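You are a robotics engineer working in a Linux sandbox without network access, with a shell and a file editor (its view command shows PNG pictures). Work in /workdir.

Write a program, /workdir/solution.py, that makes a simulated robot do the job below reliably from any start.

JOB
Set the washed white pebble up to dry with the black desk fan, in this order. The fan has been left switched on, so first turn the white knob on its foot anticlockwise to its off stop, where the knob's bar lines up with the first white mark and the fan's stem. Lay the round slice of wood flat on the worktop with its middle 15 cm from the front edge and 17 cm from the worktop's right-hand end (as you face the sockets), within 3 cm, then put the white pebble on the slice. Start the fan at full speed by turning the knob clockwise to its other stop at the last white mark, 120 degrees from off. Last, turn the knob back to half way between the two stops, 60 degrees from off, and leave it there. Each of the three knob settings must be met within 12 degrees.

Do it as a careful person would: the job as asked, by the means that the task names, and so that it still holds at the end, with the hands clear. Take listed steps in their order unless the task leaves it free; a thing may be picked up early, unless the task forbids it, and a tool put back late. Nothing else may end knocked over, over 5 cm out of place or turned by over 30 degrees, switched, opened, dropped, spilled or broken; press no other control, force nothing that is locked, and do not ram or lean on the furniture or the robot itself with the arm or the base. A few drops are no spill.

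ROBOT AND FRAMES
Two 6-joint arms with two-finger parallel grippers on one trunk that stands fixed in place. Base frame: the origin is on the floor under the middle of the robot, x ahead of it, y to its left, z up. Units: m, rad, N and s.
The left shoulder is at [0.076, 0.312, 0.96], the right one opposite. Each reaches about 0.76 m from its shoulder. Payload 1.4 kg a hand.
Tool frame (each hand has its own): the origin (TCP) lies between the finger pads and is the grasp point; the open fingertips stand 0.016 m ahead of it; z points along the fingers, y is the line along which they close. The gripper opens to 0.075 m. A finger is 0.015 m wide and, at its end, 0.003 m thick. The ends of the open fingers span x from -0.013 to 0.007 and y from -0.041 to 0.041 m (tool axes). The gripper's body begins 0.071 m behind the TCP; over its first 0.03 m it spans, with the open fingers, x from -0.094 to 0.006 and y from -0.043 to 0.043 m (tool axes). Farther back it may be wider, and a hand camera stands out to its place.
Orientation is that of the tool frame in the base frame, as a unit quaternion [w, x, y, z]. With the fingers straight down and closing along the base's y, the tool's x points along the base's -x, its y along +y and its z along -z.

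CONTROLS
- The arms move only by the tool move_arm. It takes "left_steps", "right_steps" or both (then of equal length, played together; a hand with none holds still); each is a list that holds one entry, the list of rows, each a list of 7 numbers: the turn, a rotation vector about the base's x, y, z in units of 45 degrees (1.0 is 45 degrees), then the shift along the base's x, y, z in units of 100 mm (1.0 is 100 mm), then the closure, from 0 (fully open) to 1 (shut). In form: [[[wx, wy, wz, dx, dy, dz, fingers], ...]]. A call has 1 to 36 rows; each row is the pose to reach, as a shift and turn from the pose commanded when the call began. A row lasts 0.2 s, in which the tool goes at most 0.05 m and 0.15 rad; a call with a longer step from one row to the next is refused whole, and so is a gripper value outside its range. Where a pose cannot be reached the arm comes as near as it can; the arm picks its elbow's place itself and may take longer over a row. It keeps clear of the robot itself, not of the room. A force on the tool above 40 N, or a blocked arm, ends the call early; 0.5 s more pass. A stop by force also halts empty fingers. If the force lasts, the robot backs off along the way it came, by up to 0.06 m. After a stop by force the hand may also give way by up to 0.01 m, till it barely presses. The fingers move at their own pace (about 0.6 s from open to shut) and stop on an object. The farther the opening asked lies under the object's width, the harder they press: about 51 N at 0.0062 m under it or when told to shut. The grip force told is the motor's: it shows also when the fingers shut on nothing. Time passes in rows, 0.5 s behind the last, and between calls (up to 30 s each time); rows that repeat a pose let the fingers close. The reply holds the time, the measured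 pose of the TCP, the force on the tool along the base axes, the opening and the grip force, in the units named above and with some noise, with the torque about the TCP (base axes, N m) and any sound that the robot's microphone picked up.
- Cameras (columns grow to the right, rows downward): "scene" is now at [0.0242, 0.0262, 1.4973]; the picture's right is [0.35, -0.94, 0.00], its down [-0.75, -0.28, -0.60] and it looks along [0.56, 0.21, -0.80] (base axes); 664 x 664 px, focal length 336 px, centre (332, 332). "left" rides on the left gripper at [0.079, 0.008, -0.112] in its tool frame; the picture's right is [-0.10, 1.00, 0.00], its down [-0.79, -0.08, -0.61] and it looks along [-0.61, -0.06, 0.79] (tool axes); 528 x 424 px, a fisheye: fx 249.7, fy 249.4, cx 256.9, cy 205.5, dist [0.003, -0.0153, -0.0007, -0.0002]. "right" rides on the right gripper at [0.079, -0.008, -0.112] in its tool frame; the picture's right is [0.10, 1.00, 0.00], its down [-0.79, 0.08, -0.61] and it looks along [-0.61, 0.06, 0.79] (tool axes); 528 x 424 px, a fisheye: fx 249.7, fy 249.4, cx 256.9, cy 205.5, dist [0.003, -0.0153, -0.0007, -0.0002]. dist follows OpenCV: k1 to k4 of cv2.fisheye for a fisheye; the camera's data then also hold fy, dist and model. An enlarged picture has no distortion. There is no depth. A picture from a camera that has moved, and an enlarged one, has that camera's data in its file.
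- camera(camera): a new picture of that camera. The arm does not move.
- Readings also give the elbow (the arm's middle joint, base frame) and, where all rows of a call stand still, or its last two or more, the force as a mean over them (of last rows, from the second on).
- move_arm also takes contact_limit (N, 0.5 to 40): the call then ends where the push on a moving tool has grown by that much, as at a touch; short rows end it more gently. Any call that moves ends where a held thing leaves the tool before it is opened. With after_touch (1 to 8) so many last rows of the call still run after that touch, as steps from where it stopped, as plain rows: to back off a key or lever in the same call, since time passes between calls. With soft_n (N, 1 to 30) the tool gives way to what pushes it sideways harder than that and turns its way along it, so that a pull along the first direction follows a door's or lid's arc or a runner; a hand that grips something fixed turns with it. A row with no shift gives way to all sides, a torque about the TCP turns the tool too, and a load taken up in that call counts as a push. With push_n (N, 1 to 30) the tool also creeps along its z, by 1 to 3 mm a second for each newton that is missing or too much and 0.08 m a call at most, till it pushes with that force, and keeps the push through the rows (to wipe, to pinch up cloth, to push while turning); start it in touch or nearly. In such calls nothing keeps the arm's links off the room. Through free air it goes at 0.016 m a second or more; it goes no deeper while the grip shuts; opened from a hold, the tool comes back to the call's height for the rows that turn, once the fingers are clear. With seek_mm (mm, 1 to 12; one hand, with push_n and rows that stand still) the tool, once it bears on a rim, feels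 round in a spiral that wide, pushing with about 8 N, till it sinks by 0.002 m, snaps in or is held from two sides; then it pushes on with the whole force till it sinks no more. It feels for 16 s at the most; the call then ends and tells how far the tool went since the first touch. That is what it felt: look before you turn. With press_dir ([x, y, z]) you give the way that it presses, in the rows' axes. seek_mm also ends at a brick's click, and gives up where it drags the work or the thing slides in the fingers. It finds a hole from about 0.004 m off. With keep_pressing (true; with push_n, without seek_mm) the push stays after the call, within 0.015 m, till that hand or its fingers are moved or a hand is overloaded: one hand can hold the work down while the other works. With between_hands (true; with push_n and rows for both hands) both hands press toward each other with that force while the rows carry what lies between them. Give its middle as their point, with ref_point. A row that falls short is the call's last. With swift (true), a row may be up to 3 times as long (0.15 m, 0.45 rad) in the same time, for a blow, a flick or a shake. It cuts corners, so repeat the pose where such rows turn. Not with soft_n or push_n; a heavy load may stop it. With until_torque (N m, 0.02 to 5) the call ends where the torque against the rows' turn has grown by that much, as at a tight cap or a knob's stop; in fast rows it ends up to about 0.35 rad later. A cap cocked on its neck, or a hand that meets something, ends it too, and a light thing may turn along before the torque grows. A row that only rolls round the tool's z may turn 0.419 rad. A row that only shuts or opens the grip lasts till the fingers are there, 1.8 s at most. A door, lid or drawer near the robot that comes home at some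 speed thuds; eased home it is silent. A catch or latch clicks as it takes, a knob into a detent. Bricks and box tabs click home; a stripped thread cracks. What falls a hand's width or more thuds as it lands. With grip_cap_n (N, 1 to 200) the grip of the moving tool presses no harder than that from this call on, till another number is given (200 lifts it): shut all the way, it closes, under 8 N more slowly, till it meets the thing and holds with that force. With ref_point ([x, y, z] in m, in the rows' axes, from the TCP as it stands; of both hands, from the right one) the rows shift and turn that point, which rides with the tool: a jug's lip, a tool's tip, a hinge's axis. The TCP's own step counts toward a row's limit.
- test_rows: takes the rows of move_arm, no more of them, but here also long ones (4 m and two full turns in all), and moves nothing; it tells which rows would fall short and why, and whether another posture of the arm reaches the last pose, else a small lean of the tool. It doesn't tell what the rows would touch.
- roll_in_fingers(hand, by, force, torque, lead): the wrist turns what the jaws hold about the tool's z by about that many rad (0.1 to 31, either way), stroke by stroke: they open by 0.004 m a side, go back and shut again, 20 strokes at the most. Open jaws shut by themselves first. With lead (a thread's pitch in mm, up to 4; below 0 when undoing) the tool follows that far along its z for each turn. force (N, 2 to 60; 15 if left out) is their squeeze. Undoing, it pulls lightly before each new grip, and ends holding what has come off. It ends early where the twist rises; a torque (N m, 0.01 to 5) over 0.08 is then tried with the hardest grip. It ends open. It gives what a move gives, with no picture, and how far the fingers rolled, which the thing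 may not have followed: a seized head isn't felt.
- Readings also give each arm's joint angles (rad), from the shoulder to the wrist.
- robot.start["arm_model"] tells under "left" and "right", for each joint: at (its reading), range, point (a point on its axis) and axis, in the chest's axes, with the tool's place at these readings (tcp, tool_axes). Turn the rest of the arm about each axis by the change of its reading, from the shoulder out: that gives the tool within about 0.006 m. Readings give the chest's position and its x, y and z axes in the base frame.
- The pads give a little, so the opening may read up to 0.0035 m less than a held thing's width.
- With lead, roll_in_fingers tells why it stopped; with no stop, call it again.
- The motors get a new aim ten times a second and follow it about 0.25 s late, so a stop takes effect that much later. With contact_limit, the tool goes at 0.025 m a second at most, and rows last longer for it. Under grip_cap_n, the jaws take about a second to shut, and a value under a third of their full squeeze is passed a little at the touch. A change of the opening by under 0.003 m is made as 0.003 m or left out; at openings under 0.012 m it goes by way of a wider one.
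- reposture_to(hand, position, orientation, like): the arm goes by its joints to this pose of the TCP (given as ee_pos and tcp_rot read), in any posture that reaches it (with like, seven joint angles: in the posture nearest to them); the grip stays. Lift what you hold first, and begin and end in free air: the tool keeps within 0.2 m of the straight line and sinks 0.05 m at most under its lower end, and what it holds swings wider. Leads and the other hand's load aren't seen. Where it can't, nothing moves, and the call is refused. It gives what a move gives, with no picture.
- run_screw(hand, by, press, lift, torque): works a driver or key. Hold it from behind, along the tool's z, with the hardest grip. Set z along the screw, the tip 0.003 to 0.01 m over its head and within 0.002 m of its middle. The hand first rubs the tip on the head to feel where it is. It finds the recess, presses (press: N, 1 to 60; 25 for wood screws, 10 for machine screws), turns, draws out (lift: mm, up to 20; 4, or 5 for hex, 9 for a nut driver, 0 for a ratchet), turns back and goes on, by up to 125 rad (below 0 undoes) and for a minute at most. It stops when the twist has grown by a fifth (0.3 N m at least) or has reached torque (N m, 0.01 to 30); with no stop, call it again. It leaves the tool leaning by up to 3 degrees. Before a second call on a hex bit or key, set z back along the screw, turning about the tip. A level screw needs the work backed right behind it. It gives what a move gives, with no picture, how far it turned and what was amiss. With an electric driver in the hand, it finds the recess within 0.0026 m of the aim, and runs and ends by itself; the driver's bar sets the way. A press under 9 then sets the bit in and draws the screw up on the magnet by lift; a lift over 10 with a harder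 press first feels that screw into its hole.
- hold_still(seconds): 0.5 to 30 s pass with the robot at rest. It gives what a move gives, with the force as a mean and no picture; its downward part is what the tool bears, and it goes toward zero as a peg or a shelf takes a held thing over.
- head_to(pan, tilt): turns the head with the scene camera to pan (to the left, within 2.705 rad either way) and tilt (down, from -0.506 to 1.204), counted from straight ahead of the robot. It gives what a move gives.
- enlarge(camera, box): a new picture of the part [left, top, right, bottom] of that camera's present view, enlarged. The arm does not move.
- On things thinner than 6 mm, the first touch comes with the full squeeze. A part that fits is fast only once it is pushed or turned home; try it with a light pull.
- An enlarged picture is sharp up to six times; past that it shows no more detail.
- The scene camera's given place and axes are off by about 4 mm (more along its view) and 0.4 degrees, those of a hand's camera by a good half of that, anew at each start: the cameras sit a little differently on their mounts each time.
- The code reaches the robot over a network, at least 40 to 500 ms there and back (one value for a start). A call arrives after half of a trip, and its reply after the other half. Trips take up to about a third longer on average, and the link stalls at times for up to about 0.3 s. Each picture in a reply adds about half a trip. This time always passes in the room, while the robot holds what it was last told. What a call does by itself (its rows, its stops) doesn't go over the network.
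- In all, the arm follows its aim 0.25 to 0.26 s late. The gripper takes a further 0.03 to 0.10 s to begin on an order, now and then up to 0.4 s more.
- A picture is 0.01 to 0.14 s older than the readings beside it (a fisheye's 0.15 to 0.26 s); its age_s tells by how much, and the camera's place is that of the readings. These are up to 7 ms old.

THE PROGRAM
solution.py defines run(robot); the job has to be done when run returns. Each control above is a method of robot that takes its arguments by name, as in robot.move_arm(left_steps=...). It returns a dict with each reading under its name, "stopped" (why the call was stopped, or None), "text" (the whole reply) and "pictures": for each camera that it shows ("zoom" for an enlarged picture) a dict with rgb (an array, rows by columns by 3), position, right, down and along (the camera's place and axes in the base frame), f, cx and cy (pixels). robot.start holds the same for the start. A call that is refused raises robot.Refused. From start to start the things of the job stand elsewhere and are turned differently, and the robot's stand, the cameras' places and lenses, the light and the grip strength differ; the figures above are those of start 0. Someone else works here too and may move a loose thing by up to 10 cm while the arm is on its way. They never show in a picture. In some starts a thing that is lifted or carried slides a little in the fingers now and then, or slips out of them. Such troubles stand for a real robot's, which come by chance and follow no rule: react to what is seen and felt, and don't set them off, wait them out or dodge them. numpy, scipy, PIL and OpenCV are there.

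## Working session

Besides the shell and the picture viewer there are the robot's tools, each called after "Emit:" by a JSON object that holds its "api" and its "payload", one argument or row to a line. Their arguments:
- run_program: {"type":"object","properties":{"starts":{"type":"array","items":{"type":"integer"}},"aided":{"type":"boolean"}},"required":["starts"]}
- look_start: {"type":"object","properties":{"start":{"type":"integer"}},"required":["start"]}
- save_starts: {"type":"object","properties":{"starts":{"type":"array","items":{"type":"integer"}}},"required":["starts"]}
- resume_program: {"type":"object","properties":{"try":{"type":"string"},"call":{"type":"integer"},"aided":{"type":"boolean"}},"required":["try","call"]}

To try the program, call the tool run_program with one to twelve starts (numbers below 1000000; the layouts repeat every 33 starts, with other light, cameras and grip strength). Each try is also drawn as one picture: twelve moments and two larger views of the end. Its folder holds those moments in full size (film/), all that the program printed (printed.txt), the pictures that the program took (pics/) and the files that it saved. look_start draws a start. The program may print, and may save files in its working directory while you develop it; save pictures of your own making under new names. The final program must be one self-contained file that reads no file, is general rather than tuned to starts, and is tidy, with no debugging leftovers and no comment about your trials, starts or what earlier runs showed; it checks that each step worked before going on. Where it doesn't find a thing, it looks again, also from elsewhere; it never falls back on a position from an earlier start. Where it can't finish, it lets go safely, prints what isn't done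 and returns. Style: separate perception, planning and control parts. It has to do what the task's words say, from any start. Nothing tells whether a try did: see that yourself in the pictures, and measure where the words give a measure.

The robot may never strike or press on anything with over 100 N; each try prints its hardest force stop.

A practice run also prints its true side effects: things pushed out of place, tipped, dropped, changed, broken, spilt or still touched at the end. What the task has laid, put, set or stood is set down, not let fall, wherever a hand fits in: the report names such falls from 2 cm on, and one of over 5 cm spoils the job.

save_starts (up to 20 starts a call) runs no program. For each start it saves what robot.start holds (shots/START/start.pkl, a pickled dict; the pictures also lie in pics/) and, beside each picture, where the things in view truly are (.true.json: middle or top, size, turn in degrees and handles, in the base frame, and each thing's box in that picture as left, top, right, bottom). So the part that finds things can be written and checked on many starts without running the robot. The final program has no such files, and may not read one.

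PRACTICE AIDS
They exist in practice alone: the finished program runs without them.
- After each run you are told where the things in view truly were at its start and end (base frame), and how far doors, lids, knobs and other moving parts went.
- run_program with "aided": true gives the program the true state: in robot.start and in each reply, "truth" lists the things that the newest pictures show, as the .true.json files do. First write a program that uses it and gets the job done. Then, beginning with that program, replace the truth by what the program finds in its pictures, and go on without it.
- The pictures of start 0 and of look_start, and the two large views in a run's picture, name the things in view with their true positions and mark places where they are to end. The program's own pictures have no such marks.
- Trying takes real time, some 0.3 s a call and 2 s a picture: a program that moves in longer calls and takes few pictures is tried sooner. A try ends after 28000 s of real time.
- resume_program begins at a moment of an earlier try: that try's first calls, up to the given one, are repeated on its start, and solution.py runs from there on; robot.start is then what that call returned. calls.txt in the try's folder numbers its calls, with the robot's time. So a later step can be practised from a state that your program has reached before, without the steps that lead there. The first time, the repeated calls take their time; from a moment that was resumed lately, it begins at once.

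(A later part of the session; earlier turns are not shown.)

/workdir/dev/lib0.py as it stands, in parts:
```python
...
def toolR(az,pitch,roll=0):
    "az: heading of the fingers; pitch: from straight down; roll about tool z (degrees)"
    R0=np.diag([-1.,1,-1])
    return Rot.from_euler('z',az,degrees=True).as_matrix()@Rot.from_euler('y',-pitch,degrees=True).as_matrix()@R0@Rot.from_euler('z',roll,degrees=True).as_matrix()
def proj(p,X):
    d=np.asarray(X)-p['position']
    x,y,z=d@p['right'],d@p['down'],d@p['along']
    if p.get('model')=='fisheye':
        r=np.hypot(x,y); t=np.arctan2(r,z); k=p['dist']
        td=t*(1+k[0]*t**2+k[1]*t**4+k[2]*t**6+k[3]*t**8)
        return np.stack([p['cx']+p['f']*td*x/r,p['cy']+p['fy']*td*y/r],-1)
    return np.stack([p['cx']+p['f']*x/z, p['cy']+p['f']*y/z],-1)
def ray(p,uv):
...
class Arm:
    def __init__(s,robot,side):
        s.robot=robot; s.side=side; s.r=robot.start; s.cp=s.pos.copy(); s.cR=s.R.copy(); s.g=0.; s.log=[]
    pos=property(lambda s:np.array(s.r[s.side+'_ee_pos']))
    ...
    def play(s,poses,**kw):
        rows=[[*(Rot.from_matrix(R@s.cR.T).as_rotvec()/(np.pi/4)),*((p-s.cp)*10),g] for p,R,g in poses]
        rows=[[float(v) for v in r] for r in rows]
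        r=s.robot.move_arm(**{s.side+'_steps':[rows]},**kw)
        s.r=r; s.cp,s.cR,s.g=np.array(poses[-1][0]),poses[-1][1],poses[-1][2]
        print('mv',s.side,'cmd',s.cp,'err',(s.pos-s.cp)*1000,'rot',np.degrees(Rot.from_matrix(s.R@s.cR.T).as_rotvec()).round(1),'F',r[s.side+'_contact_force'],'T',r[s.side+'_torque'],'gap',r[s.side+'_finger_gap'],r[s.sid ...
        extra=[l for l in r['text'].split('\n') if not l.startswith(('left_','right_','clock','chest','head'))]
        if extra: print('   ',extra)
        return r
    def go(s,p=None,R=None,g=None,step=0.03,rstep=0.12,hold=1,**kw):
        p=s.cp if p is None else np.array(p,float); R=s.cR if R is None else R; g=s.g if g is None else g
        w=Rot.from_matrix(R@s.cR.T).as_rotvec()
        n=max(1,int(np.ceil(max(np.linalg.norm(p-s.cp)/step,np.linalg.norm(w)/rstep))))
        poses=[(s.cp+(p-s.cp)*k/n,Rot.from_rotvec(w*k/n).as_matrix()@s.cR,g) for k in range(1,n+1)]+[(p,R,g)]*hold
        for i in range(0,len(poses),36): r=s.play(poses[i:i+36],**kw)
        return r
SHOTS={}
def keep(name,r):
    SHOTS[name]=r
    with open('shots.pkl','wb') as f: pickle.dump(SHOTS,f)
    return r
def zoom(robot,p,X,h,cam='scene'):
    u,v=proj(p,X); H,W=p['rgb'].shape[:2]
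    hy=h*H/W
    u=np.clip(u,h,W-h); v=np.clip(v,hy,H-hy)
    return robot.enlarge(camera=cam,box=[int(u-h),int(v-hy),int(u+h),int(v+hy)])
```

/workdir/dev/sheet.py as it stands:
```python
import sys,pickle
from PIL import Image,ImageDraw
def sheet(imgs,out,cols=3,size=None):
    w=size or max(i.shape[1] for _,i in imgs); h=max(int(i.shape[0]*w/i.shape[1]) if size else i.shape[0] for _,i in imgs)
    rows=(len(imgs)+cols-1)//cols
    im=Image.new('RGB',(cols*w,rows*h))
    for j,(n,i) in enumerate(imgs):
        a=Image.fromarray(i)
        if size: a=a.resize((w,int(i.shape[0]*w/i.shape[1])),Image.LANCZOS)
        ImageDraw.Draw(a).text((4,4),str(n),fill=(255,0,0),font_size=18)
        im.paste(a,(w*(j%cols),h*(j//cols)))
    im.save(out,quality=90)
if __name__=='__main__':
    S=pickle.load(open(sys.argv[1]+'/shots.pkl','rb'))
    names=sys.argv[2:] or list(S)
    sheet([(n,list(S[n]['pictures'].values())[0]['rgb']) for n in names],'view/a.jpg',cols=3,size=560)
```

View /workdir/view/a.jpg

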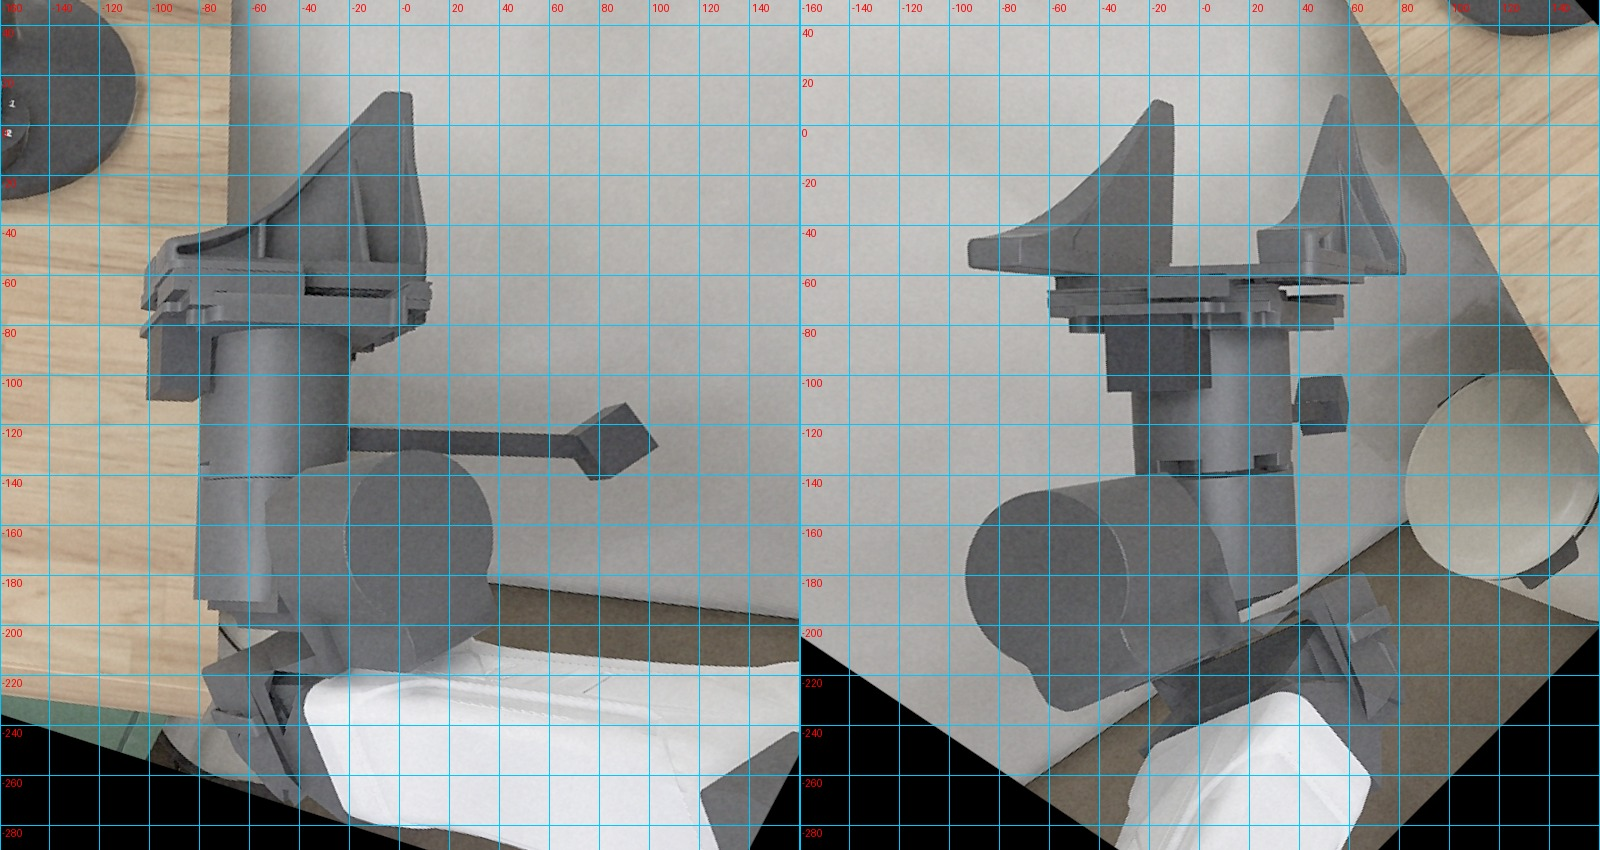

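```bash
cd /workdir; cat >> dev/lib0.py <<'E'
class Kin:
    def __init__(s,start,side):
        m=start['arm_model'][side]; s.idx=[i for i in range(7) if np.linalg.norm(m['axis'][i])>0.5]
        o=np.array(start['chest position'])
        s.at=np.array(m['at'])[s.idx]; s.rng=np.array(m['range'])[s.idx]
        s.pt=np.array(m['point'])[s.idx]+o; s.ax=np.array(m['axis'])[s.idx]; s.ax/=np.linalg.norm(s.ax,axis=1,keepdims=True)
        s.tcp=np.array(m['tcp'])+o; s.R0=Rot.from_matrix(np.array(m['tool_axes']).T).as_matrix()
    def fk(s,q):
        R=np.eye(3); t=np.zeros(3); pts=[]; axs=[]
        for p,a,d in zip(s.pt,s.ax,q-s.at):
            pts.append(R@p+t); axs.append(R@a)
            Q=cv2.Rodrigues(a*d)[0]; t=t+R@(p-Q@p); R=R@Q
        P=R@s.tcp+t; pts=np.array(pts); axs=np.array(axs)
        return P,R@s.R0,np.vstack([np.cross(axs,P-pts).T,axs.T]),pts
    def ik(s,P,R,q):
        q=np.array(q,float)
        for _ in range(60):
            p,r,J,_=s.fk(q); e=np.r_[P-p,0.2*cv2.Rodrigues(R@r.T)[0].ravel()]
            if np.linalg.norm(e)<1e-5: return q
            J[3:]*=0.2
            d=J.T@np.linalg.solve(J@J.T+1e-5*np.eye(6),e); q=q+d*min(1,0.3/np.abs(d).max())
            q[2]=max(q[2],0.3)
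        return None
E
cat > dev/reach.py <<'E'
import sys; sys.path.insert(0,'dev')
from lib0 import *
s=pickle.load(open('shots/0/start.pkl','rb')); K=Kin(s,'right')
S=pickle.load(open('runs/004_start0/shots.pkl','rb'))
print(K.fk(np.array([0.031, 0.29, 1.651, 0.187, 1.129, -1.499]))[0], np.array([0.62,-0.24,1.08])+np.array([-11.2,-11.4,-30.4])/1000)
for kn in ([0.713,-0.03],[0.713,-0.13],[0.663,0.02],[0.663,-0.18]):
  print(kn)
  for pitch in (55,60,65,70,75):
    row=[]
    for az in (-10,0,10,20,30,40):
        R=toolR(az,pitch,90); q=K.ik(np.array([*kn,0.963])+[0.01,0,0]-R[:,2]*0.015,R,[0.3,0.8,1.2,0.3,1.57,1.5])
        row.append('  --  ' if q is None else f'{q[2]:.2f}/{q[4]:.2f}/{q[5]:.2f}')
    print('  ',pitch,row)
E
python3 dev/reach.py
```

```text
[ 0.6091 -0.2515  1.0492] [ 0.6088 -0.2514  1.0496]
[0.713, -0.03]
   55 ['  --  ', '0.63/1.91/1.82', '0.68/1.73/1.68', '0.58/1.55/1.55', '  --  ', '  --  ']
   60 ['0.74/2.12/1.93', '0.88/1.93/1.79', '0.91/1.74/1.67', '0.86/1.54/1.56', '0.68/1.35/1.44', '  --  ']
   65 ['0.93/2.15/1.88', '1.04/1.95/1.76', '1.07/1.75/1.65', '1.02/1.54/1.56', '0.89/1.34/1.46', '0.61/1.15/1.36']
   70 ['1.06/2.18/1.83', '1.16/1.97/1.73', '1.19/1.76/1.64', '1.14/1.54/1.56', '1.03/1.33/1.48', '0.81/1.13/1.40']
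   75 ['1.16/2.21/1.77', '1.25/1.99/1.69', '1.27/1.76/1.62', '1.23/1.54/1.56', '1.13/1.32/1.50', '0.94/1.11/1.44']
[0.713, -0.13]
   55 ['1.01/1.95/1.85', '1.06/1.77/1.71', '1.02/1.58/1.58', '0.91/1.40/1.45', '0.68/1.23/1.32', '  --  ']
   60 ['1.17/1.98/1.82', '1.21/1.78/1.69', '1.18/1.58/1.58', '1.09/1.39/1.47', '0.91/1.20/1.35', '0.54/1.03/1.22']
   65 ['1.29/2.00/1.79', '1.33/1.79/1.68', '1.30/1.59/1.58', '1.22/1.38/1.48', '1.07/1.18/1.38', '0.80/1.00/1.26']
   70 ['1.39/2.02/1.75', '1.42/1.81/1.66', '1.40/1.59/1.58', '1.32/1.37/1.50', '1.18/1.16/1.41', '0.96/0.97/1.32']
   75 ['1.46/2.04/1.71', '1.49/1.81/1.64', '1.47/1.59/1.57', '1.40/1.36/1.51', '1.27/1.15/1.45', '1.06/0.94/1.37']
[0.663, 0.02]
   55 ['0.71/2.17/2.07', '0.91/2.00/1.90', '0.98/1.82/1.75', '0.97/1.64/1.62', '0.88/1.46/1.49', '0.66/1.29/1.36']
   60 ['0.92/2.22/2.02', '1.08/2.04/1.86', '1.15/1.84/1.73', '1.14/1.65/1.62', '1.06/1.45/1.50', '0.90/1.26/1.39']
   65 ['1.08/2.26/1.96', '1.21/2.07/1.83', '1.27/1.86/1.71', '1.26/1.65/1.61', '1.20/1.45/1.51', '1.06/1.24/1.41']
   70 ['1.19/2.30/1.90', '1.31/2.09/1.78', '1.37/1.88/1.69', '1.36/1.66/1.60', '1.30/1.44/1.52', '1.18/1.23/1.44']
   75 ['1.28/2.33/1.83', '1.39/2.11/1.73', '1.44/1.89/1.66', '1.44/1.66/1.59', '1.38/1.43/1.53', '1.26/1.22/1.47']
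[0.663, -0.18]
   55 ['1.48/1.89/1.80', '1.50/1.70/1.66', '1.46/1.52/1.53', '1.37/1.33/1.40', '1.22/1.16/1.26', '1.00/1.00/1.11']
   60 ['1.60/1.92/1.78', '1.61/1.71/1.65', '1.57/1.51/1.54', '1.49/1.31/1.42', '1.35/1.13/1.29', '1.15/0.96/1.15']
   65 ['1.69/1.94/1.75', '1.70/1.72/1.64', '1.67/1.51/1.54', '1.59/1.30/1.44', '1.46/1.10/1.33', '1.27/0.92/1.21']
   70 ['1.77/1.96/1.72', '1.78/1.73/1.63', '1.75/1.50/1.55', '1.67/1.28/1.46', '1.55/1.08/1.37', '1.37/0.88/1.27']
   75 ['1.83/1.97/1.68', '1.84/1.74/1.62', '1.81/1.50/1.55', '1.73/1.27/1.49', '1.61/1.06/1.42', '1.45/0.85/1.33']
```

```bash
cd /workdir; python3 - <<'E'
s=open('dev/lib0.py').read()
s=s.replace("""        print('mv',s.side,'cmd',s.cp,'err',(s.pos-s.cp)*1000,'rot',np.degrees(Rot.from_matrix(s.R@s.cR.T).as_rotvec()).round(1),'F',r[s.side+'_contact_force'],'T',r[s.side+'_torque'],'gap',r[s.side+'_finger_gap'],r[s.side+'_grip_force'],'q',r[s.side+'_joint angles'],r['stopped'],list(r['pictures']),'t',r['clock'])
        extra=[l for l in r['text'].split('\\n') if not l.startswith(('left_','right_','clock','chest','head'))]""",
"""        s.q=np.array(r[s.side+'_joint angles'])[s.K.idx]; qm=s.K.ik(s.pos,s.R,s.q); qc=s.K.ik(s.cp,s.cR,s.q)
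        dq=None if qm is None or qc is None else ((qm-qc)*1000).round(1)
        print('mv',s.side[0],s.pos,'err',((s.pos-s.cp)*1000).round(1),'dq',dq,'F',r[s.side+'_contact_force'],'gap',r[s.side+'_finger_gap'],r[s.side+'_grip_force'],r['stopped'],[t['now'] for t in r.get('truth',[]) if 'dial' in t['name']])
        extra=[l for l in r['text'].split('\\n') if not l.startswith(('left_','right_','clock','chest','head')) and 'joints allow' not in l]""")
s=s.replace("s.g=0.; s.log=[]","s.g=0.; s.log=[]; s.K=Kin(robot.start,side)")
open('dev/lib0.py','w').write(s)
E
cat > dev/e2.py <<'E'
def run(robot):
    A=Arm(robot,'right')
    T={t['name']:t for t in robot.start['truth']}
    kn=np.array(T['desk fan speed dial']['centre'])
    robot.head_to(pan=0,tilt=0.8)
    p=keep('scene',robot.camera(camera='scene'))['pictures']['scene']
    keep('k0',zoom(robot,p,kn,40))
    A.go(A.cp+[0,0,0.09],g=1)
    A.go(A.cp+[0.03,0,0.10],toolR(0,30,0))
    A.go([kn[0]-0.15,kn[1]-0.05,1.06],toolR(12,60,90))
    def shots(n):
        h=keep(n+'_hand',robot.camera(camera='right'))['pictures']['right']
        keep(n+'_handz',zoom(robot,h,kn,70,'right'))
        keep(n+'_head',zoom(robot,p,kn,40))
        SHOTS[n+'_arm']=A.r
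    shots('a')
    R=toolR(12,60,90)
    A.go(kn+[-0.06,-0.02,0.035]-R[:,2]*0.016)
    shots('b')
    tgt=kn+[-0.02,-0.015,0.02]-R[:,2]*0.016
    A.go(tgt)
    for i in range(3): A.go(A.cp+tgt-A.pos)
    shots('c')
    for d in ([0.003,0,0],[-0.003,0,0],[-0.003,0,0],[-0.003,0,0],[0,0.003,0],[0,0.003,0],[0,0.003,0],[0,-0.003,0],[0,-0.003,0],[0,0,0.003],[0,0,0.003],[0,0,0.003],[0,0,-0.003],[0,0,-0.003],[0,0,-0.003]):
        A.go(A.cp+d)
    shots('d')
    keep('scene2',robot.camera(camera='scene'))
E
cat dev/lib0.py dev/e2.py > solution.py
```

```text
(no output)
```

Emit:
{"api": "run_program", "payload": {
  "starts": [0],
  "aided": true
}}

```text
start 0: the program ran to its end; ended at 44 s after 39 calls; force stops 0; side effects: none; picture: runs/005_start0/film.png
truly, at the start (base frame, m): desk fan speed dial middle [0.663, 0.02, 0.957], turned to 85.0 degrees (shut 0.0, open 120.0); wood plaque middle [0.418, 0.189, 0.916], turned 130.0 degrees; spot before the fan top [0.448, 0.02, 0.91], turned 0.0 degrees; white quartz pebble middle [0.564, 0.219, 0.926], turned 96.0 degrees; measuring jug middle [0.478, 0.46, 0.982], turned -90.0 degrees; kettle switch middle [0.621, 0.423, 0.948], turned to 0.0 degrees (shut 0.0, open 14.0)
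truly, at the end (base frame, m): desk fan speed dial middle [0.663, 0.02, 0.957], turned to 85.0 degrees (shut 0.0, open 120.0); wood plaque middle [0.418, 0.189, 0.916], turned 130.0 degrees; spot before the fan top [0.448, 0.02, 0.91], turned 0.0 degrees; white quartz pebble middle [0.564, 0.219, 0.926], turned 96.0 degrees; desk fan middle [0.733, 0.02, 1.109], turned -90.0 degrees; desk fan vanes middle [0.691, 0.02, 1.175], turned to 55.8 degrees (shut 0.0, open 180.0); measuring jug middle [0.478, 0.46, 0.982], turned -90.0 degrees; desk fan cord middle [0.868, 0.147, 0.934]; desk fan plug middle [0.906, 0.205, 1.05], turned -90.0 degrees; fan socket switch middle [0.904, 0.205, 1.137], turned to 7.0 degrees (shut -7.0, open 7.0); kettle switch middle [0.621, 0.423, 0.948], turned to 0.0 degrees (shut 0.0, open 14.0); kettle base plug middle [0.906, 0.3, 1.05], turned -90.0 degrees; kettle base cord middle [0.859, 0.356, 0.934]; kettle socket switch middle [0.904, 0.3, 1.137], turned to 7.0 degrees (shut -7.0, open 7.0)
truly, parts that move: desk fan speed dial turns from 0 (shut) to 120 (open) degrees: 85 at the start, 85 to 85 on the way, 85 at the end; kettle switch turns from 0 (shut) to 14 (open) degrees: 0 at the start, 0 to 0 on the way, 0 at the end; desk fan vanes turns from 0 (shut) to 180 (open) degrees: 55.8 at the start, 55.8 to 55.8 on the way, 55.8 at the end; fan socket switch turns from -7 (shut) to 7 (open) degrees: 7 at the start, 7 to 7 on the way, 7 at the end; kettle socket switch turns from -7 (shut) to 7 (open) degrees: 7 at the start, 7 to 7 on the way, 7 at the end
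5.0]
mv r [0.6278 0.0024 0.9921] err [-1.6  0.3  7.1] dq [  2.6 -16.9  13.6 -12.9   3.7   2. ] F [-5.9, -3.2, -1.4] gap 0.0 37.7 None [85.0]
mv r [0.629  0.0022 0.9855] err [-2.1  0.4  7.6] dq [  3.3 -16.8   3.8   5.3   5.    0.4] F [-5.1, -1.5, 0.9] gap 0.0 36.3 None [85.0]
mv r [0.6293 0.002  0.9836] err [-2.2  0.2  6.2] dq [  3.2 -16.1   8.4   0.    4.9   0.4] F [-3.2, -1.3, 0.2] gap 0.0 37.6 None [85.0]
mv r [0.6299 0.0012 0.9836] err [-1.8 -0.7  4.8] dq [  1.2 -14.7  11.9  -5.1   3.1  -0.7] F [-2.3, -0.5, 0.2] gap 0.0 37.6 None [85.0]
mv r [0.6323 0.001  0.9826] err [-2.4 -0.9  3.8] dq [  1.3 -16.3  18.8 -10.4   3.2  -0.6] F [-7.0, -3.9, -0.4] gap 0.0 36.9 None [85.0]
mv r [0.6319 0.0014 0.9829] err [ 0.2 -0.5  4.1] dq [-0.3 -6.5  1.  -2.6  1.8 -1.5] F [0.9, 0.1, 0.8] gap 0.0 37.0 None [85.0]
mv r [0.6287 0.0012 0.976 ] err [ 0.  -0.7 -2.8] dq [-0.8  3.3  0.8  1.8  0.6  0.2] F [3.7, 1.5, 0.1] gap 0.0 36.9 None [85.0]
mv r [0.6261 0.0011 0.9706] err [ 0.4 -0.8 -8.2] dq [-2.2 12.8 -0.6  1.9 -3.1 -2.2] F [5.0, 3.0, 0.9] gap 0.0 37.7 None [85.0]
mv r [0.6254 0.0027 0.9704] err [-0.3 -2.2 -8.4] dq [-4.3  7.8  9.1 -3.8 -5.6 -4.8] F [1.0, -0.3, -0.4] gap 0.0 37.1 None [85.0]
mv r [0.6235 0.0061 0.9708] err [-2.2 -1.8 -8. ] dq [-3.1  1.2 19.3 -8.8 -8.3 -8.8] F [-0.7, -0.6, -2.0] gap 0.0 37.0 None [85.0]
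mv r [0.6243 0.0092 0.9758] err [-1.4 -1.7 -3. ] dq [-3.1 -4.  16.3 -9.7 -6.7 -3.5] F [-4.4, -3.4, -2.1] gap 0.0 37.7 None [85.0]
mv r [0.6248 0.008  0.9763] err [-0.9  0.1 -2.5] dq [-0.4  0.7  6.1 -3.9 -4.4 -2. ] F [1.6, 1.6, -0.3] gap 0.0 37.1 None [85.0]
mv r [0.6256 0.0067 0.9759] err [-0.1  1.8 -2.9] dq [ 2.4  7.1 -2.7 -1.  -0.6  1.9] F [4.4, 2.4, 1.0] gap 0.0 37.8 None [85.0]
mv r [0.6257 0.0065 0.976 ] err [ 0.   1.6 -5.8] dq [  2.   10.1   4.1 -10.9  -1.    1.6] F [4.6, 3.2, -0.7] gap 0.0 37.0 None [85.0]
mv r [0.625  0.006  0.9757] err [-0.7  1.1 -9.1] dq [  2.1  11.2  12.4 -16.5   0.1   0.3] F [2.0, 1.6, -2.6] gap 0.0 37.3 None [85.0]
mv r [0.6247 0.0055 0.9745] err [ -1.    0.6 -13.3] dq [  1.6  15.4  15.7 -16.5   0.1  -0.1] F [-0.4, -0.4, -2.2] gap 0.0 37.3 None [85.0]
mv r [0.6247 0.0055 0.9746] err [ -1.    0.6 -10.2] dq [ 1.6 12.4  8.2 -5.9  0.1 -0.1] F [1.2, 1.2, -0.8] gap 0.0 36.9 None [85.0]
mv r [0.6247 0.0055 0.9747] err [-1.   0.6 -7.1] dq [ 1.6  9.2  0.9  4.7  0.1 -0.1] F [2.6, 1.1, -0.2] gap 0.0 37.2 None [85.0]
mv r [0.6257 0.0052 0.9752] err [ 0.   0.3 -3.6] dq [ 0.2  6.5 -2.7  3.8 -0.8  0.8] F [3.9, 2.0, 1.3] gap 0.0 36.5 None [85.0]
```

```bash
cd /workdir; head -8 runs/005_start0/printed.txt; python3 dev/sheet.py runs/005_start0 a_hand a_handz a_head b_hand b_handz b_head d_hand d_handz d_head
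```

```text
mv r [ 0.3978 -0.2971  0.9671] err [ 0.9 -0.4 -7. ] dq [ -1.1  14.7   8.8 -11.5   0.   -1.1] F [2.1, 0.9, -0.3] gap 0.0 37.4 None [85.0]
mv r [ 0.4263 -0.2976  1.0715] err [-0.6 -0.9 -2.6] dq [-6.   8.6 -3.5  9.1 -9.4 -5.6] F [1.3, 0.0, 0.0] gap 0.0 37.5 None [85.0]
mv r [ 0.5118 -0.0308  1.0664] err [-1.2 -0.8  6.4] dq [ -4.7 -12.6  -2.3   2.9 -13.6  -9.6] F [0.6, 0.3, 1.5] gap 0.0 37.3 None [85.0]
mv r [ 0.5853 -0.0052  1.0002] err [-4.1 -2.3  0.2] dq [  0.5 -16.6  19.4   3.3   1.6   1. ] F [-7.7, -3.2, -0.3] gap 0.0 37.0 None [85.0]
mv r [0.6278 0.0024 0.9921] err [-1.6  0.3  7.1] dq [  2.6 -16.9  13.6 -12.9   3.7   2. ] F [-5.9, -3.2, -1.4] gap 0.0 37.7 None [85.0]
mv r [0.629  0.0022 0.9855] err [-2.1  0.4  7.6] dq [  3.3 -16.8   3.8   5.3   5.    0.4] F [-5.1, -1.5, 0.9] gap 0.0 36.3 None [85.0]
mv r [0.6293 0.002  0.9836] err [-2.2  0.2  6.2] dq [  3.2 -16.1   8.4   0.    4.9   0.4] F [-3.2, -1.3, 0.2] gap 0.0 37.6 None [85.0]
mv r [0.6299 0.0012 0.9836] err [-1.8 -0.7  4.8] dq [  1.2 -14.7  11.9  -5.1   3.1  -0.7] F [-2.3, -0.5, 0.2] gap 0.0 37.6 None [85.0]
```

View /workdir/view/a.jpg

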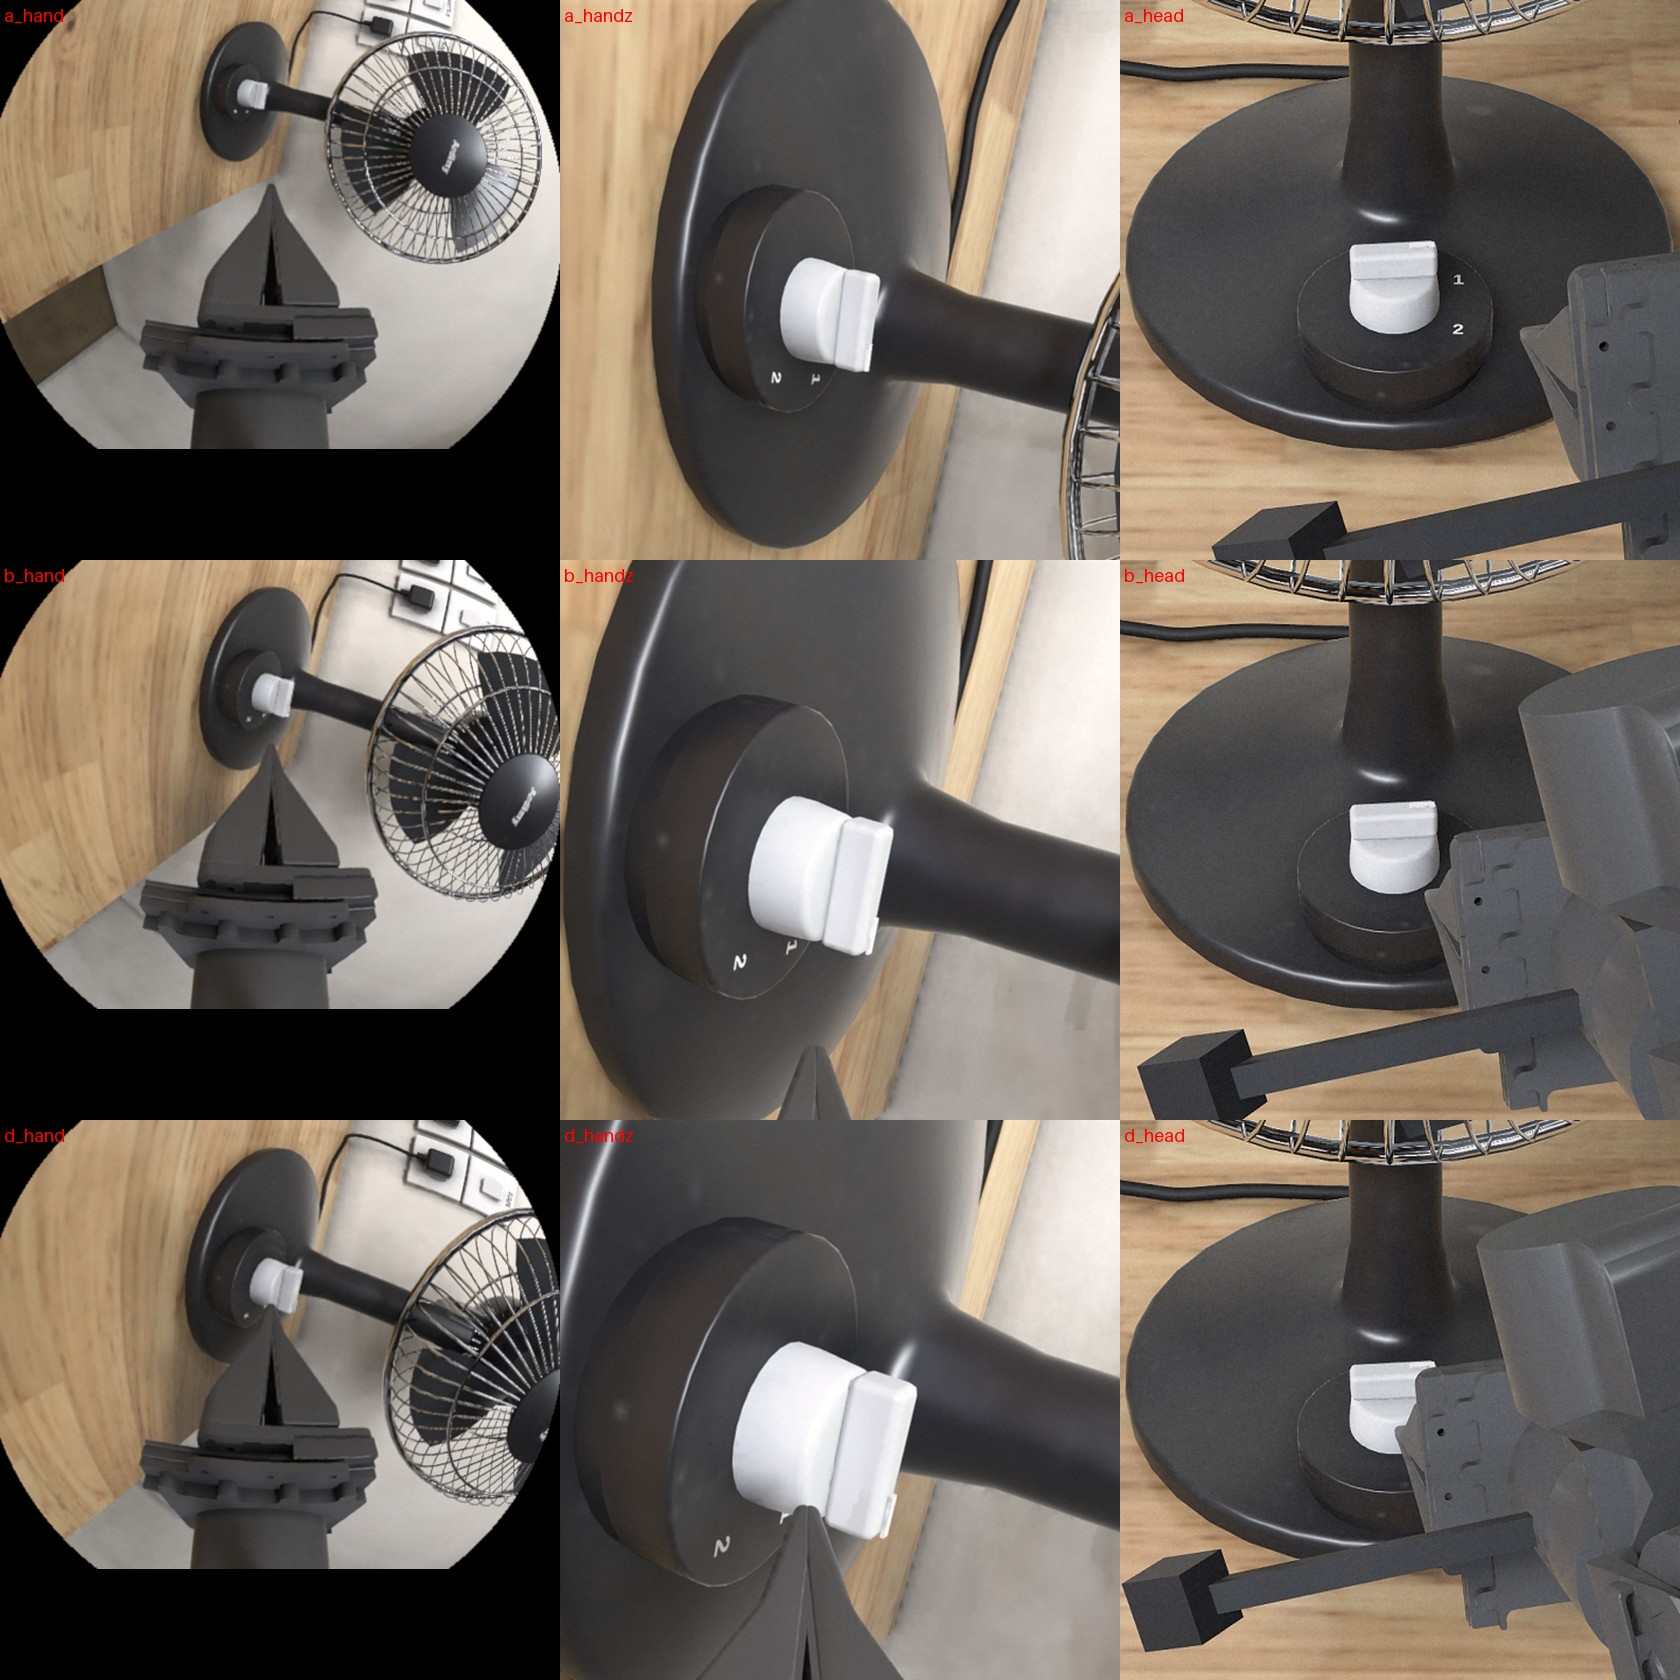

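```bash
cd /workdir; cat > dev/knob0.py <<'E'
from scipy.optimize import least_squares
from scipy import ndimage as ndi
DIM=np.array([16.0,14.5,14.0,15.0,4.5,24.0,1.2])/1000  # r bottom, r top, h shoulder, half length, half thickness, h top, rounding
def knob_parts(theta,dim=None):
    r0,r1,h1,L,t,h2,e=DIM if dim is None else dim
    a=np.linspace(0,2*np.pi,40,endpoint=False); c,s=np.cos(a),np.sin(a)
    drum=np.vstack([np.c_[r*c,r*s,0*a+h] for r,h in ((r0,0),(r1,h1))])
    box=[]
    for sx in(-1,1):
        for sy in(-1,1):
            for dx,dy in((0,e),(.3*e,.3*e),(e,0)):
                box+=[(sx*(L-dx),sy*(t-dy),h1),(sx*(L-dx),sy*(t-dy),h2-e)]
            box.append((sx*(L-e),sy*(t-e),h2))
    c,s=np.cos(theta),np.sin(theta)
    return drum,np.array(box)@np.array([[c,-s,0],[s,c,0],[0,0,1]])
def hull_dist(poly,pts):
    h=poly[cv2.convexHull(poly.astype(np.float32),returnPoints=False).ravel()]
    e=np.roll(h,-1,0)-h; n=np.c_[e[:,1],-e[:,0]]/np.maximum(np.linalg.norm(e,axis=1),1e-9)[:,None]
    return (pts@n.T-(h*n).sum(1)).max(1)
def knob_polys(p,x,dim=None):
    T=cv2.Rodrigues(np.array([x[4],x[5],0.]))[0]
    return [proj(p,v@T.T+x[:3]) for v in knob_parts(x[3],dim)]
def knob_res(p,x,pts,dim=None):
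    return np.minimum(*[hull_dist(q,pts) for q in knob_polys(p,x,dim)])
def knob_outline(p,guess):
    g=cv2.GaussianBlur(p['rgb'].min(2).astype(np.float32),(0,0),1.2)
    sc=p['f']/np.linalg.norm(guess-p['position'])/1000
    u,v=proj(p,guess+[0,0,0.012])
    yy,xx=np.mgrid[:g.shape[0],:g.shape[1]]
    near=np.hypot(xx-u,yy-v)<30*sc
    lo,hi=np.percentile(g[near],[25,90])
    m=(g>(lo+hi)/2).astype(np.uint8)
    k=int(2.5*sc)|1
    m=cv2.morphologyEx(m,cv2.MORPH_OPEN,cv2.getStructuringElement(cv2.MORPH_ELLIPSE,(k,k)))
    n,lab=cv2.connectedComponents(m)
    b=np.argmax(np.bincount(lab[near&(m>0)]))
    c=max(cv2.findContours((lab==b).astype(np.uint8),cv2.RETR_EXTERNAL,cv2.CHAIN_APPROX_NONE)[0],key=len)[:,0].astype(float)
    c=ndi.gaussian_filter1d(c,2,axis=0,mode='wrap')
    t=np.roll(c,-3,0)-np.roll(c,3,0); nr=np.c_[-t[:,1],t[:,0]]; nr/=np.linalg.norm(nr,axis=1,keepdims=True)
    c,nr=c[::3],nr[::3]
    s=np.arange(-6,6.01,0.25); P=c[:,None]+nr[:,None]*s[None,:,None]
    prof=ndi.map_coordinates(g,[P[...,1],P[...,0]],order=1)
    ins,out=prof[:,:6].mean(1),prof[:,-6:].mean(1)
    ok=(ins-out>0.5*(hi-lo))
    w=np.clip((prof-out[:,None])/np.maximum(ins-out,1)[:,None],0,1)
    pos=-6-0.125+w.sum(1)*0.25
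    return (c+nr*pos[:,None]+0.5)[ok],sc
def draw_knob(p,x,pts,dim=None):
    im=p['rgb'].copy()
    for q in knob_polys(p,x,dim): cv2.polylines(im,[cv2.convexHull(((q-.5)*16).astype(np.int32))],True,(0,200,0),1,cv2.LINE_AA,4)
    for a in pts: cv2.circle(im,(int(a[0]),int(a[1])),1,(255,0,0),-1)
    return im
E
cat > dev/fitdim.py <<'E'
import sys; sys.path.insert(0,'dev')
exec(open('dev/lib0.py').read()); exec(open('dev/knob0.py').read())
from sheet import sheet
S=pickle.load(open('runs/005_start0/shots.pkl','rb'))
G=np.array([0.663,0.02,0.946]); names=['k0','a_handz','b_handz','c_handz','d_handz']
V=[S[n]['pictures']['zoom'] for n in names]; O=[knob_outline(p,G) for p in V]
X=[]
for p,(pts,sc) in zip(V,O):
    x=np.r_[G,np.radians(85),0,0]
    d=ray(p,pts.mean(0)); c=p['position']+d*np.linalg.norm(G+[0,0,0.012]-p['position']); x[:3]=c-[0,0,0.012]
    for f in (2,0.3):
        x=least_squares(lambda x:np.r_[knob_res(p,x,pts)/sc,x[4:]*3],x,loss='cauchy',f_scale=f,x_scale=[1e-3]*3+[.05]*3,diff_step=None).x
    X.append(x)
def res(z):
    dim=z[:7]; r=[]
    for i,(p,(pts,sc)) in enumerate(zip(V,O)):
        x=z[7+6*i:13+6*i]; r.append(knob_res(p,x,pts,dim)/sc)
    return np.concatenate(r+[(z[7:10]-G)*300,z[11:13]*300])
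z=least_squares(res,np.r_[DIM,np.concatenate(X)],loss='cauchy',f_scale=0.15,x_scale=[1e-3]*7+([1e-3]*3+[.05]*3)*len(V)).x
print(z[:7]*1000)
ims=[]
for i,(p,(pts,sc)) in enumerate(zip(V,O)):
    x=z[7+6*i:13+6*i]; print(names[i],(x[:3]-G)*1000,np.degrees(x[3:]),sc,np.median(np.abs(knob_res(p,x,pts,z[:7])/sc)))
    im=draw_knob(p,x,pts,z[:7]); u,v=pts.mean(0).astype(int); h=int(25*sc); ims.append((names[i],im[max(v-h,0):v+h,u-h:u+h]))
sheet(ims,'view/a.jpg',3,450)
E
python3 dev/fitdim.py
```

```text
[15.8408 14.6146 16.1353 14.8775  4.0291 25.6411  0.8228]
k0 [0.0984 3.2933 2.1661] [85.2854  0.0008  0.0001] 3.316642155191481 0.03849141638592381
a_handz [-2.3156  2.103  -6.2801] [81.8201  0.5934 -1.2136] 2.39397011488745 0.08623949748714818
b_handz [ 1.5709 -2.8907 -4.2659] [79.9963  1.0446 -0.358 ] 3.6941484270037237 0.0657269181053389
c_handz [ 2.223  -4.6651 -3.0361] [81.8466  1.1209  0.7028] 4.781029289963822 0.051450842086981474
d_handz [ 3.216  -4.8228 -2.7814] [82.1765  1.1972 -0.0474] 4.819019680721967 0.05524040921525762
```

View /workdir/view/a.jpg

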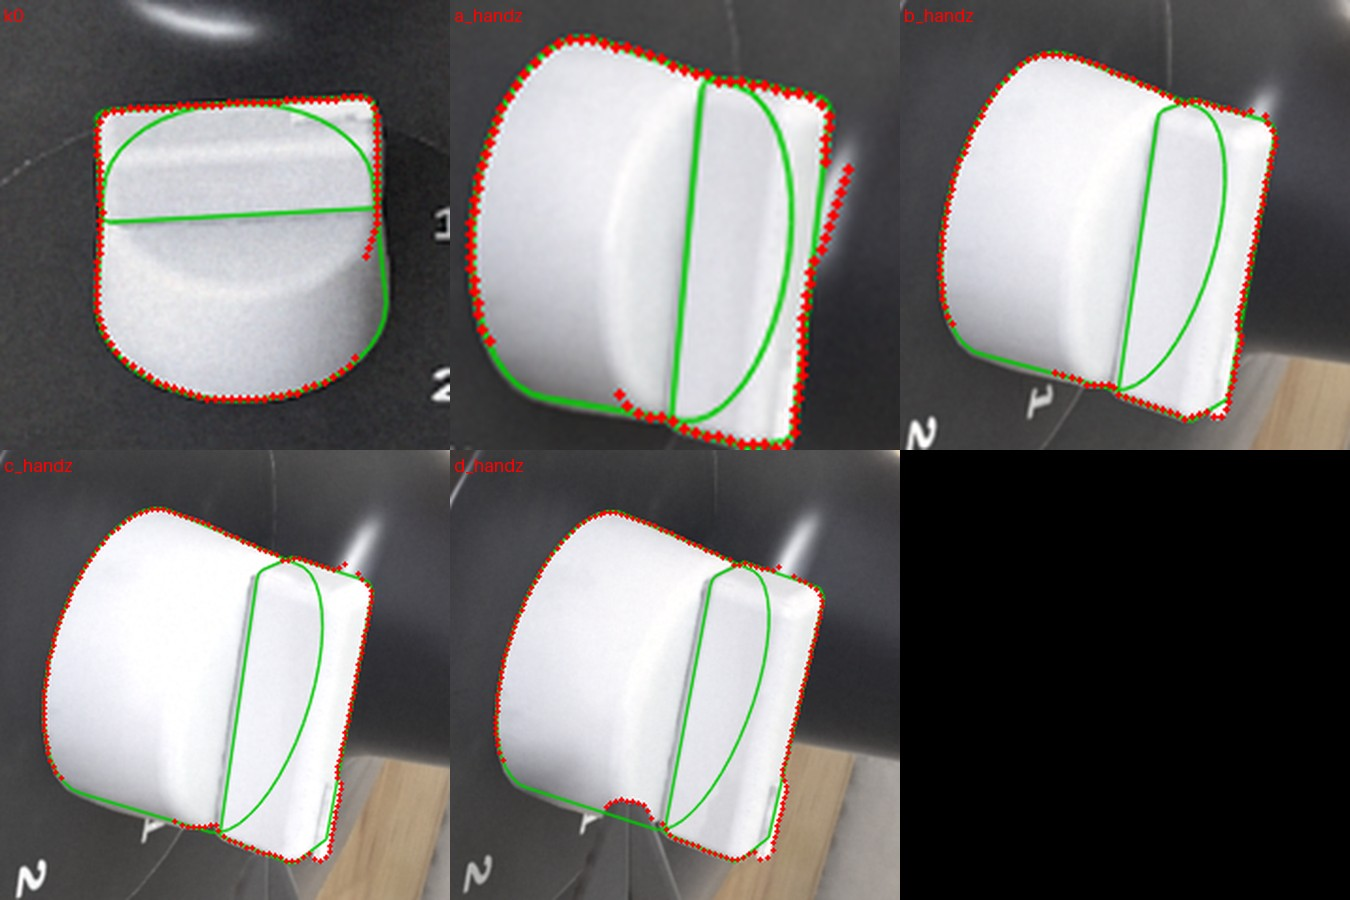

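```bash
cd /workdir; cat > dev/e3.py <<'E'
DIM=np.array([15.9,14.65,16.1,14.9,4.0,25.7,0.8])/1000
def knob_edges(p,x,reach,avoid=None):
    g=cv2.GaussianBlur(p['rgb'].min(2).astype(np.float32),(0,0),1.2)**0.7
    polys=knob_polys(p,x); C=[];N=[]
    for i,q in enumerate(polys):
        h=q[cv2.convexHull(q.astype(np.float32),returnPoints=False).ravel()]; h=np.vstack([h,h[:1]])
        L=np.r_[0,np.cumsum(np.linalg.norm(np.diff(h,axis=0),axis=1))]; s=np.arange(0,L[-1],3.)
        c=np.c_[np.interp(s,L,h[:,0]),np.interp(s,L,h[:,1])]; t=np.roll(c,-1,0)-np.roll(c,1,0)
        n=np.c_[t[:,1],-t[:,0]]/np.linalg.norm(t,axis=1,keepdims=True)
        ok=hull_dist(polys[1-i],c)>1; C.append(c[ok]); N.append(n[ok])
    C,N=np.vstack(C),np.vstack(N)
    s=np.arange(-reach,reach+.01,.5); P=C[:,None]+N[:,None]*s[None,:,None]-.5
    prof=ndi.map_coordinates(g,[P[...,1],P[...,0]],order=1,mode='nearest')
    d=-np.gradient(prof,axis=1); k=np.clip(d.argmax(1),1,len(s)-2); i=np.arange(len(C))
    a,b,c=d[i,k-1],d[i,k],d[i,k+1]
    pos=s[k]+.25*(a-c)/np.minimum(a-2*b+c,-1e-6)
    ok=(b>0.2*np.percentile(b,75))&(b>=a)&(b>=c)
    return (C+N*pos[:,None])[ok]
def fit_knob(p,G,th=None,tilt=3):
    pts,sc=knob_outline(p,G)
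    x=np.r_[G,0,0,0]
    c=p['position']+ray(p,(pts.max(0)+pts.min(0))/2)*np.linalg.norm(G+[0,0,0.012]-p['position']); x[:3]=c-[0,0,0.012]
    def ls(x,pts,f,w): return least_squares(lambda x:np.r_[knob_res(p,x,pts)/sc,x[4:]*w],x,loss='cauchy',f_scale=f,x_scale=[1e-3]*3+[.05]*3,max_nfev=25)
    c=[]
    for t in ([th] if th is not None else np.radians([0,40,80,120])):
        x[3]=t; c.append(ls(ls(x,pts,1.5,30).x,pts,0.3,max(tilt,10)))
    x=min(c,key=lambda r:r.cost).x
    for reach in (6,3):
        pts=knob_edges(p,x,reach); x=ls(x,pts,0.15,tilt).x
    return x,pts,np.mean(np.abs(knob_res(p,x,pts)/sc)<0.25)
DEAD=np.array([3.5,15,9,10,7,5])/1000
def fine(A,P,R,n=1,tol=0.0006,rows=2,kappa=0.85):
    for it in range(n):
        if it and np.linalg.norm(A.pos-P)<tol: break
        qm=A.K.ik(A.pos,A.R,A.q); qc=A.K.ik(A.cp,A.cR,A.q); qt=A.K.ik(P,R,A.q)
        d=qt-qm; want=np.where(np.abs(d)>np.array([.5,.7,1,2,2,4])/1000,np.sign(d),np.clip(A.s,-.7,.7))
        pre=DEAD*(want-A.s)*kappa
        k=max(rows,int(np.ceil(np.linalg.norm(P-A.pos)/0.004)))
        A.play([(*A.K.fk(qc+pre+d*(j+1)/k)[:2],A.g) for j in range(k)])
        m=A.K.ik(A.pos,A.R,A.q)-qm
        s=np.clip(A.s+(pre+d-m)/DEAD,-1,1)
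        A.s=np.where(np.abs(m)>np.array([1,1.5,2,3,3,3])/1000,np.sign(m),s)
        print('     fine',(d*1000).round(1),'moved',(m*1000).round(1),'left',((P-A.pos)*1000).round(1))
TIP=np.array([[5,0,16],[-7,0,16]])/1000
def contact(K,th,sense,R,gap,off,h):
    u=-sense*np.array([np.cos(th),-np.sin(th),0]); n=np.array([np.sin(th),np.cos(th),0])
    T=(TIP+off)@R.T; a=T@u; b=T@n; i=np.argmin(a); o=1-i; d=b[o]-b[i]
    if d>0: a0=0.011+0.010*np.clip(1-d/0.009,0,1)-a[o]
    else: a0=0.009+0.002*np.clip(-d/0.009,0,1)-a[i]
    t=np.linspace(0,1,25); aa=a[0]+(a[1]-a[0])*t+a0; bb=b[0]+(b[1]-b[0])*t
    b0=-0.004-0.0015-gap-bb[aa<=0.0145].max()
    return K+u*a0+n*b0+[0,0,h-T[:,2].mean()]
def find_tip(p,X):
    g=cv2.GaussianBlur(p['rgb'].max(2).astype(np.float32),(0,0),1.0); u,v=proj(p,X); sc=p['f']/np.linalg.norm(X-p['position'])/1000
    yy,xx=np.mgrid[:g.shape[0],:g.shape[1]]; near=np.hypot(xx-u,yy-v)<14*sc
    m=near&(g<np.mean(np.percentile(g[near],[3,70]))); n,lab=cv2.connectedComponents(m.astype(np.uint8)); b=np.argmax(np.bincount(lab[m]))
    ys,xs=np.nonzero(lab==b); top=ys.min(); return np.array([xs[ys<top+0.7*sc].mean()+.5,top])
def run(robot):
    A=Arm(robot,'right'); A.s=np.zeros(6)
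    T={t['name']:t for t in robot.start['truth']}
    K=np.array(T['desk fan speed dial']['pivot'])
    robot.head_to(pan=0,tilt=0.8)
    p=keep('scene',robot.camera(camera='scene'))['pictures']['scene']
    A.go(A.cp+[0,0,0.09],g=0)
    A.go(A.cp+[0.03,0,0.10],toolR(0,30,0))
    R=toolR(12,60,90)
    A.go([K[0]-0.17,K[1]-0.05,1.02],toolR(12,25,0))
    h=robot.camera(camera='right')['pictures']['right']
    tips=[]
    for sy in (-1,1):
        X=A.pos+A.R@[0.005,sy*0.039,0.016]; z=keep(f'tip{sy}',zoom(robot,h,X,44,'right'))['pictures']['zoom']; tips.append(A.R.T@ray(z,find_tip(z,X)))
    A.go(g=1,hold=4)
    X=A.pos+A.R@[0.005,0,0.016]; z=keep('tip0',zoom(robot,h,X,44,'right'))['pictures']['zoom']; d0=A.R.T@ray(z,find_tip(z,X)); c=A.R.T@(z['position']-A.pos)
    k=np.linalg.lstsq(np.stack([-tips[0],tips[1]],1),[0,0.078,0],rcond=None)[0]; mid=(k[0]*tips[0]+k[1]*tips[1])/2
    print('tip open',c+mid,'shut',c+d0*(mid@d0))
    off=c+d0*(mid@d0)-TIP[0]
    A.go([K[0]-0.15,K[1]-0.05,1.06],R)
    A.go(K+[-0.05,-0.02,0.04]-R[:,2]*0.016)
    th=np.radians(85); N=[0]
    def look():
        nonlocal K,th
        hp=dict(h); hp.update(position=A.pos+A.R@c,**{k:A.R@R0.T@h[k] for k in ('right','down','along')})
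        z=zoom(robot,hp,K+[0,0,0.012],50,'right'); N[0]+=1; z['arm']=A.r; keep(f'k{N[0]}',z)
        x,pts,q=fit_knob(z['pictures']['zoom'],K,th); K,th=x[:3],x[3]
        print('  LOOK',N[0],K,np.degrees(x[3:]).round(1),round(q,2),'tip',((A.pos+A.R@(TIP.mean(0)+off)-K)*1000).round(1))
    R0=toolR(12,25,0); h=robot.camera(camera='right')['pictures']['right']; R0=A.R
    look()
    for sense,goal in ((-1,0),(1,120),(-1,60)):
        goal=np.radians(goal)
        for hh in (0.034,0.034,0.0215):
            fine(A,contact(K,th,sense,R,0.004,off,hh),R,3); look()
        for i in range(22):
            if sense*(goal-th)<np.radians(2): break
            fine(A,contact(K,th+sense*min(np.radians(14),sense*(goal-th)+0.04),sense,R,0,off,0.0215),R,1); look()
        fine(A,contact(K,th,sense,R,0.004,off,0.0215),R,3); look()
        fine(A,contact(K,th,sense,R,0.005,off,0.036),R,2); look()
    A.go(A.cp+[-0.08,-0.04,0.03])
    keep('end',zoom(robot,p,K,40))
E
cat dev/lib0.py dev/knob0.py dev/e3.py > solution.py
```

```text
(no output)
```

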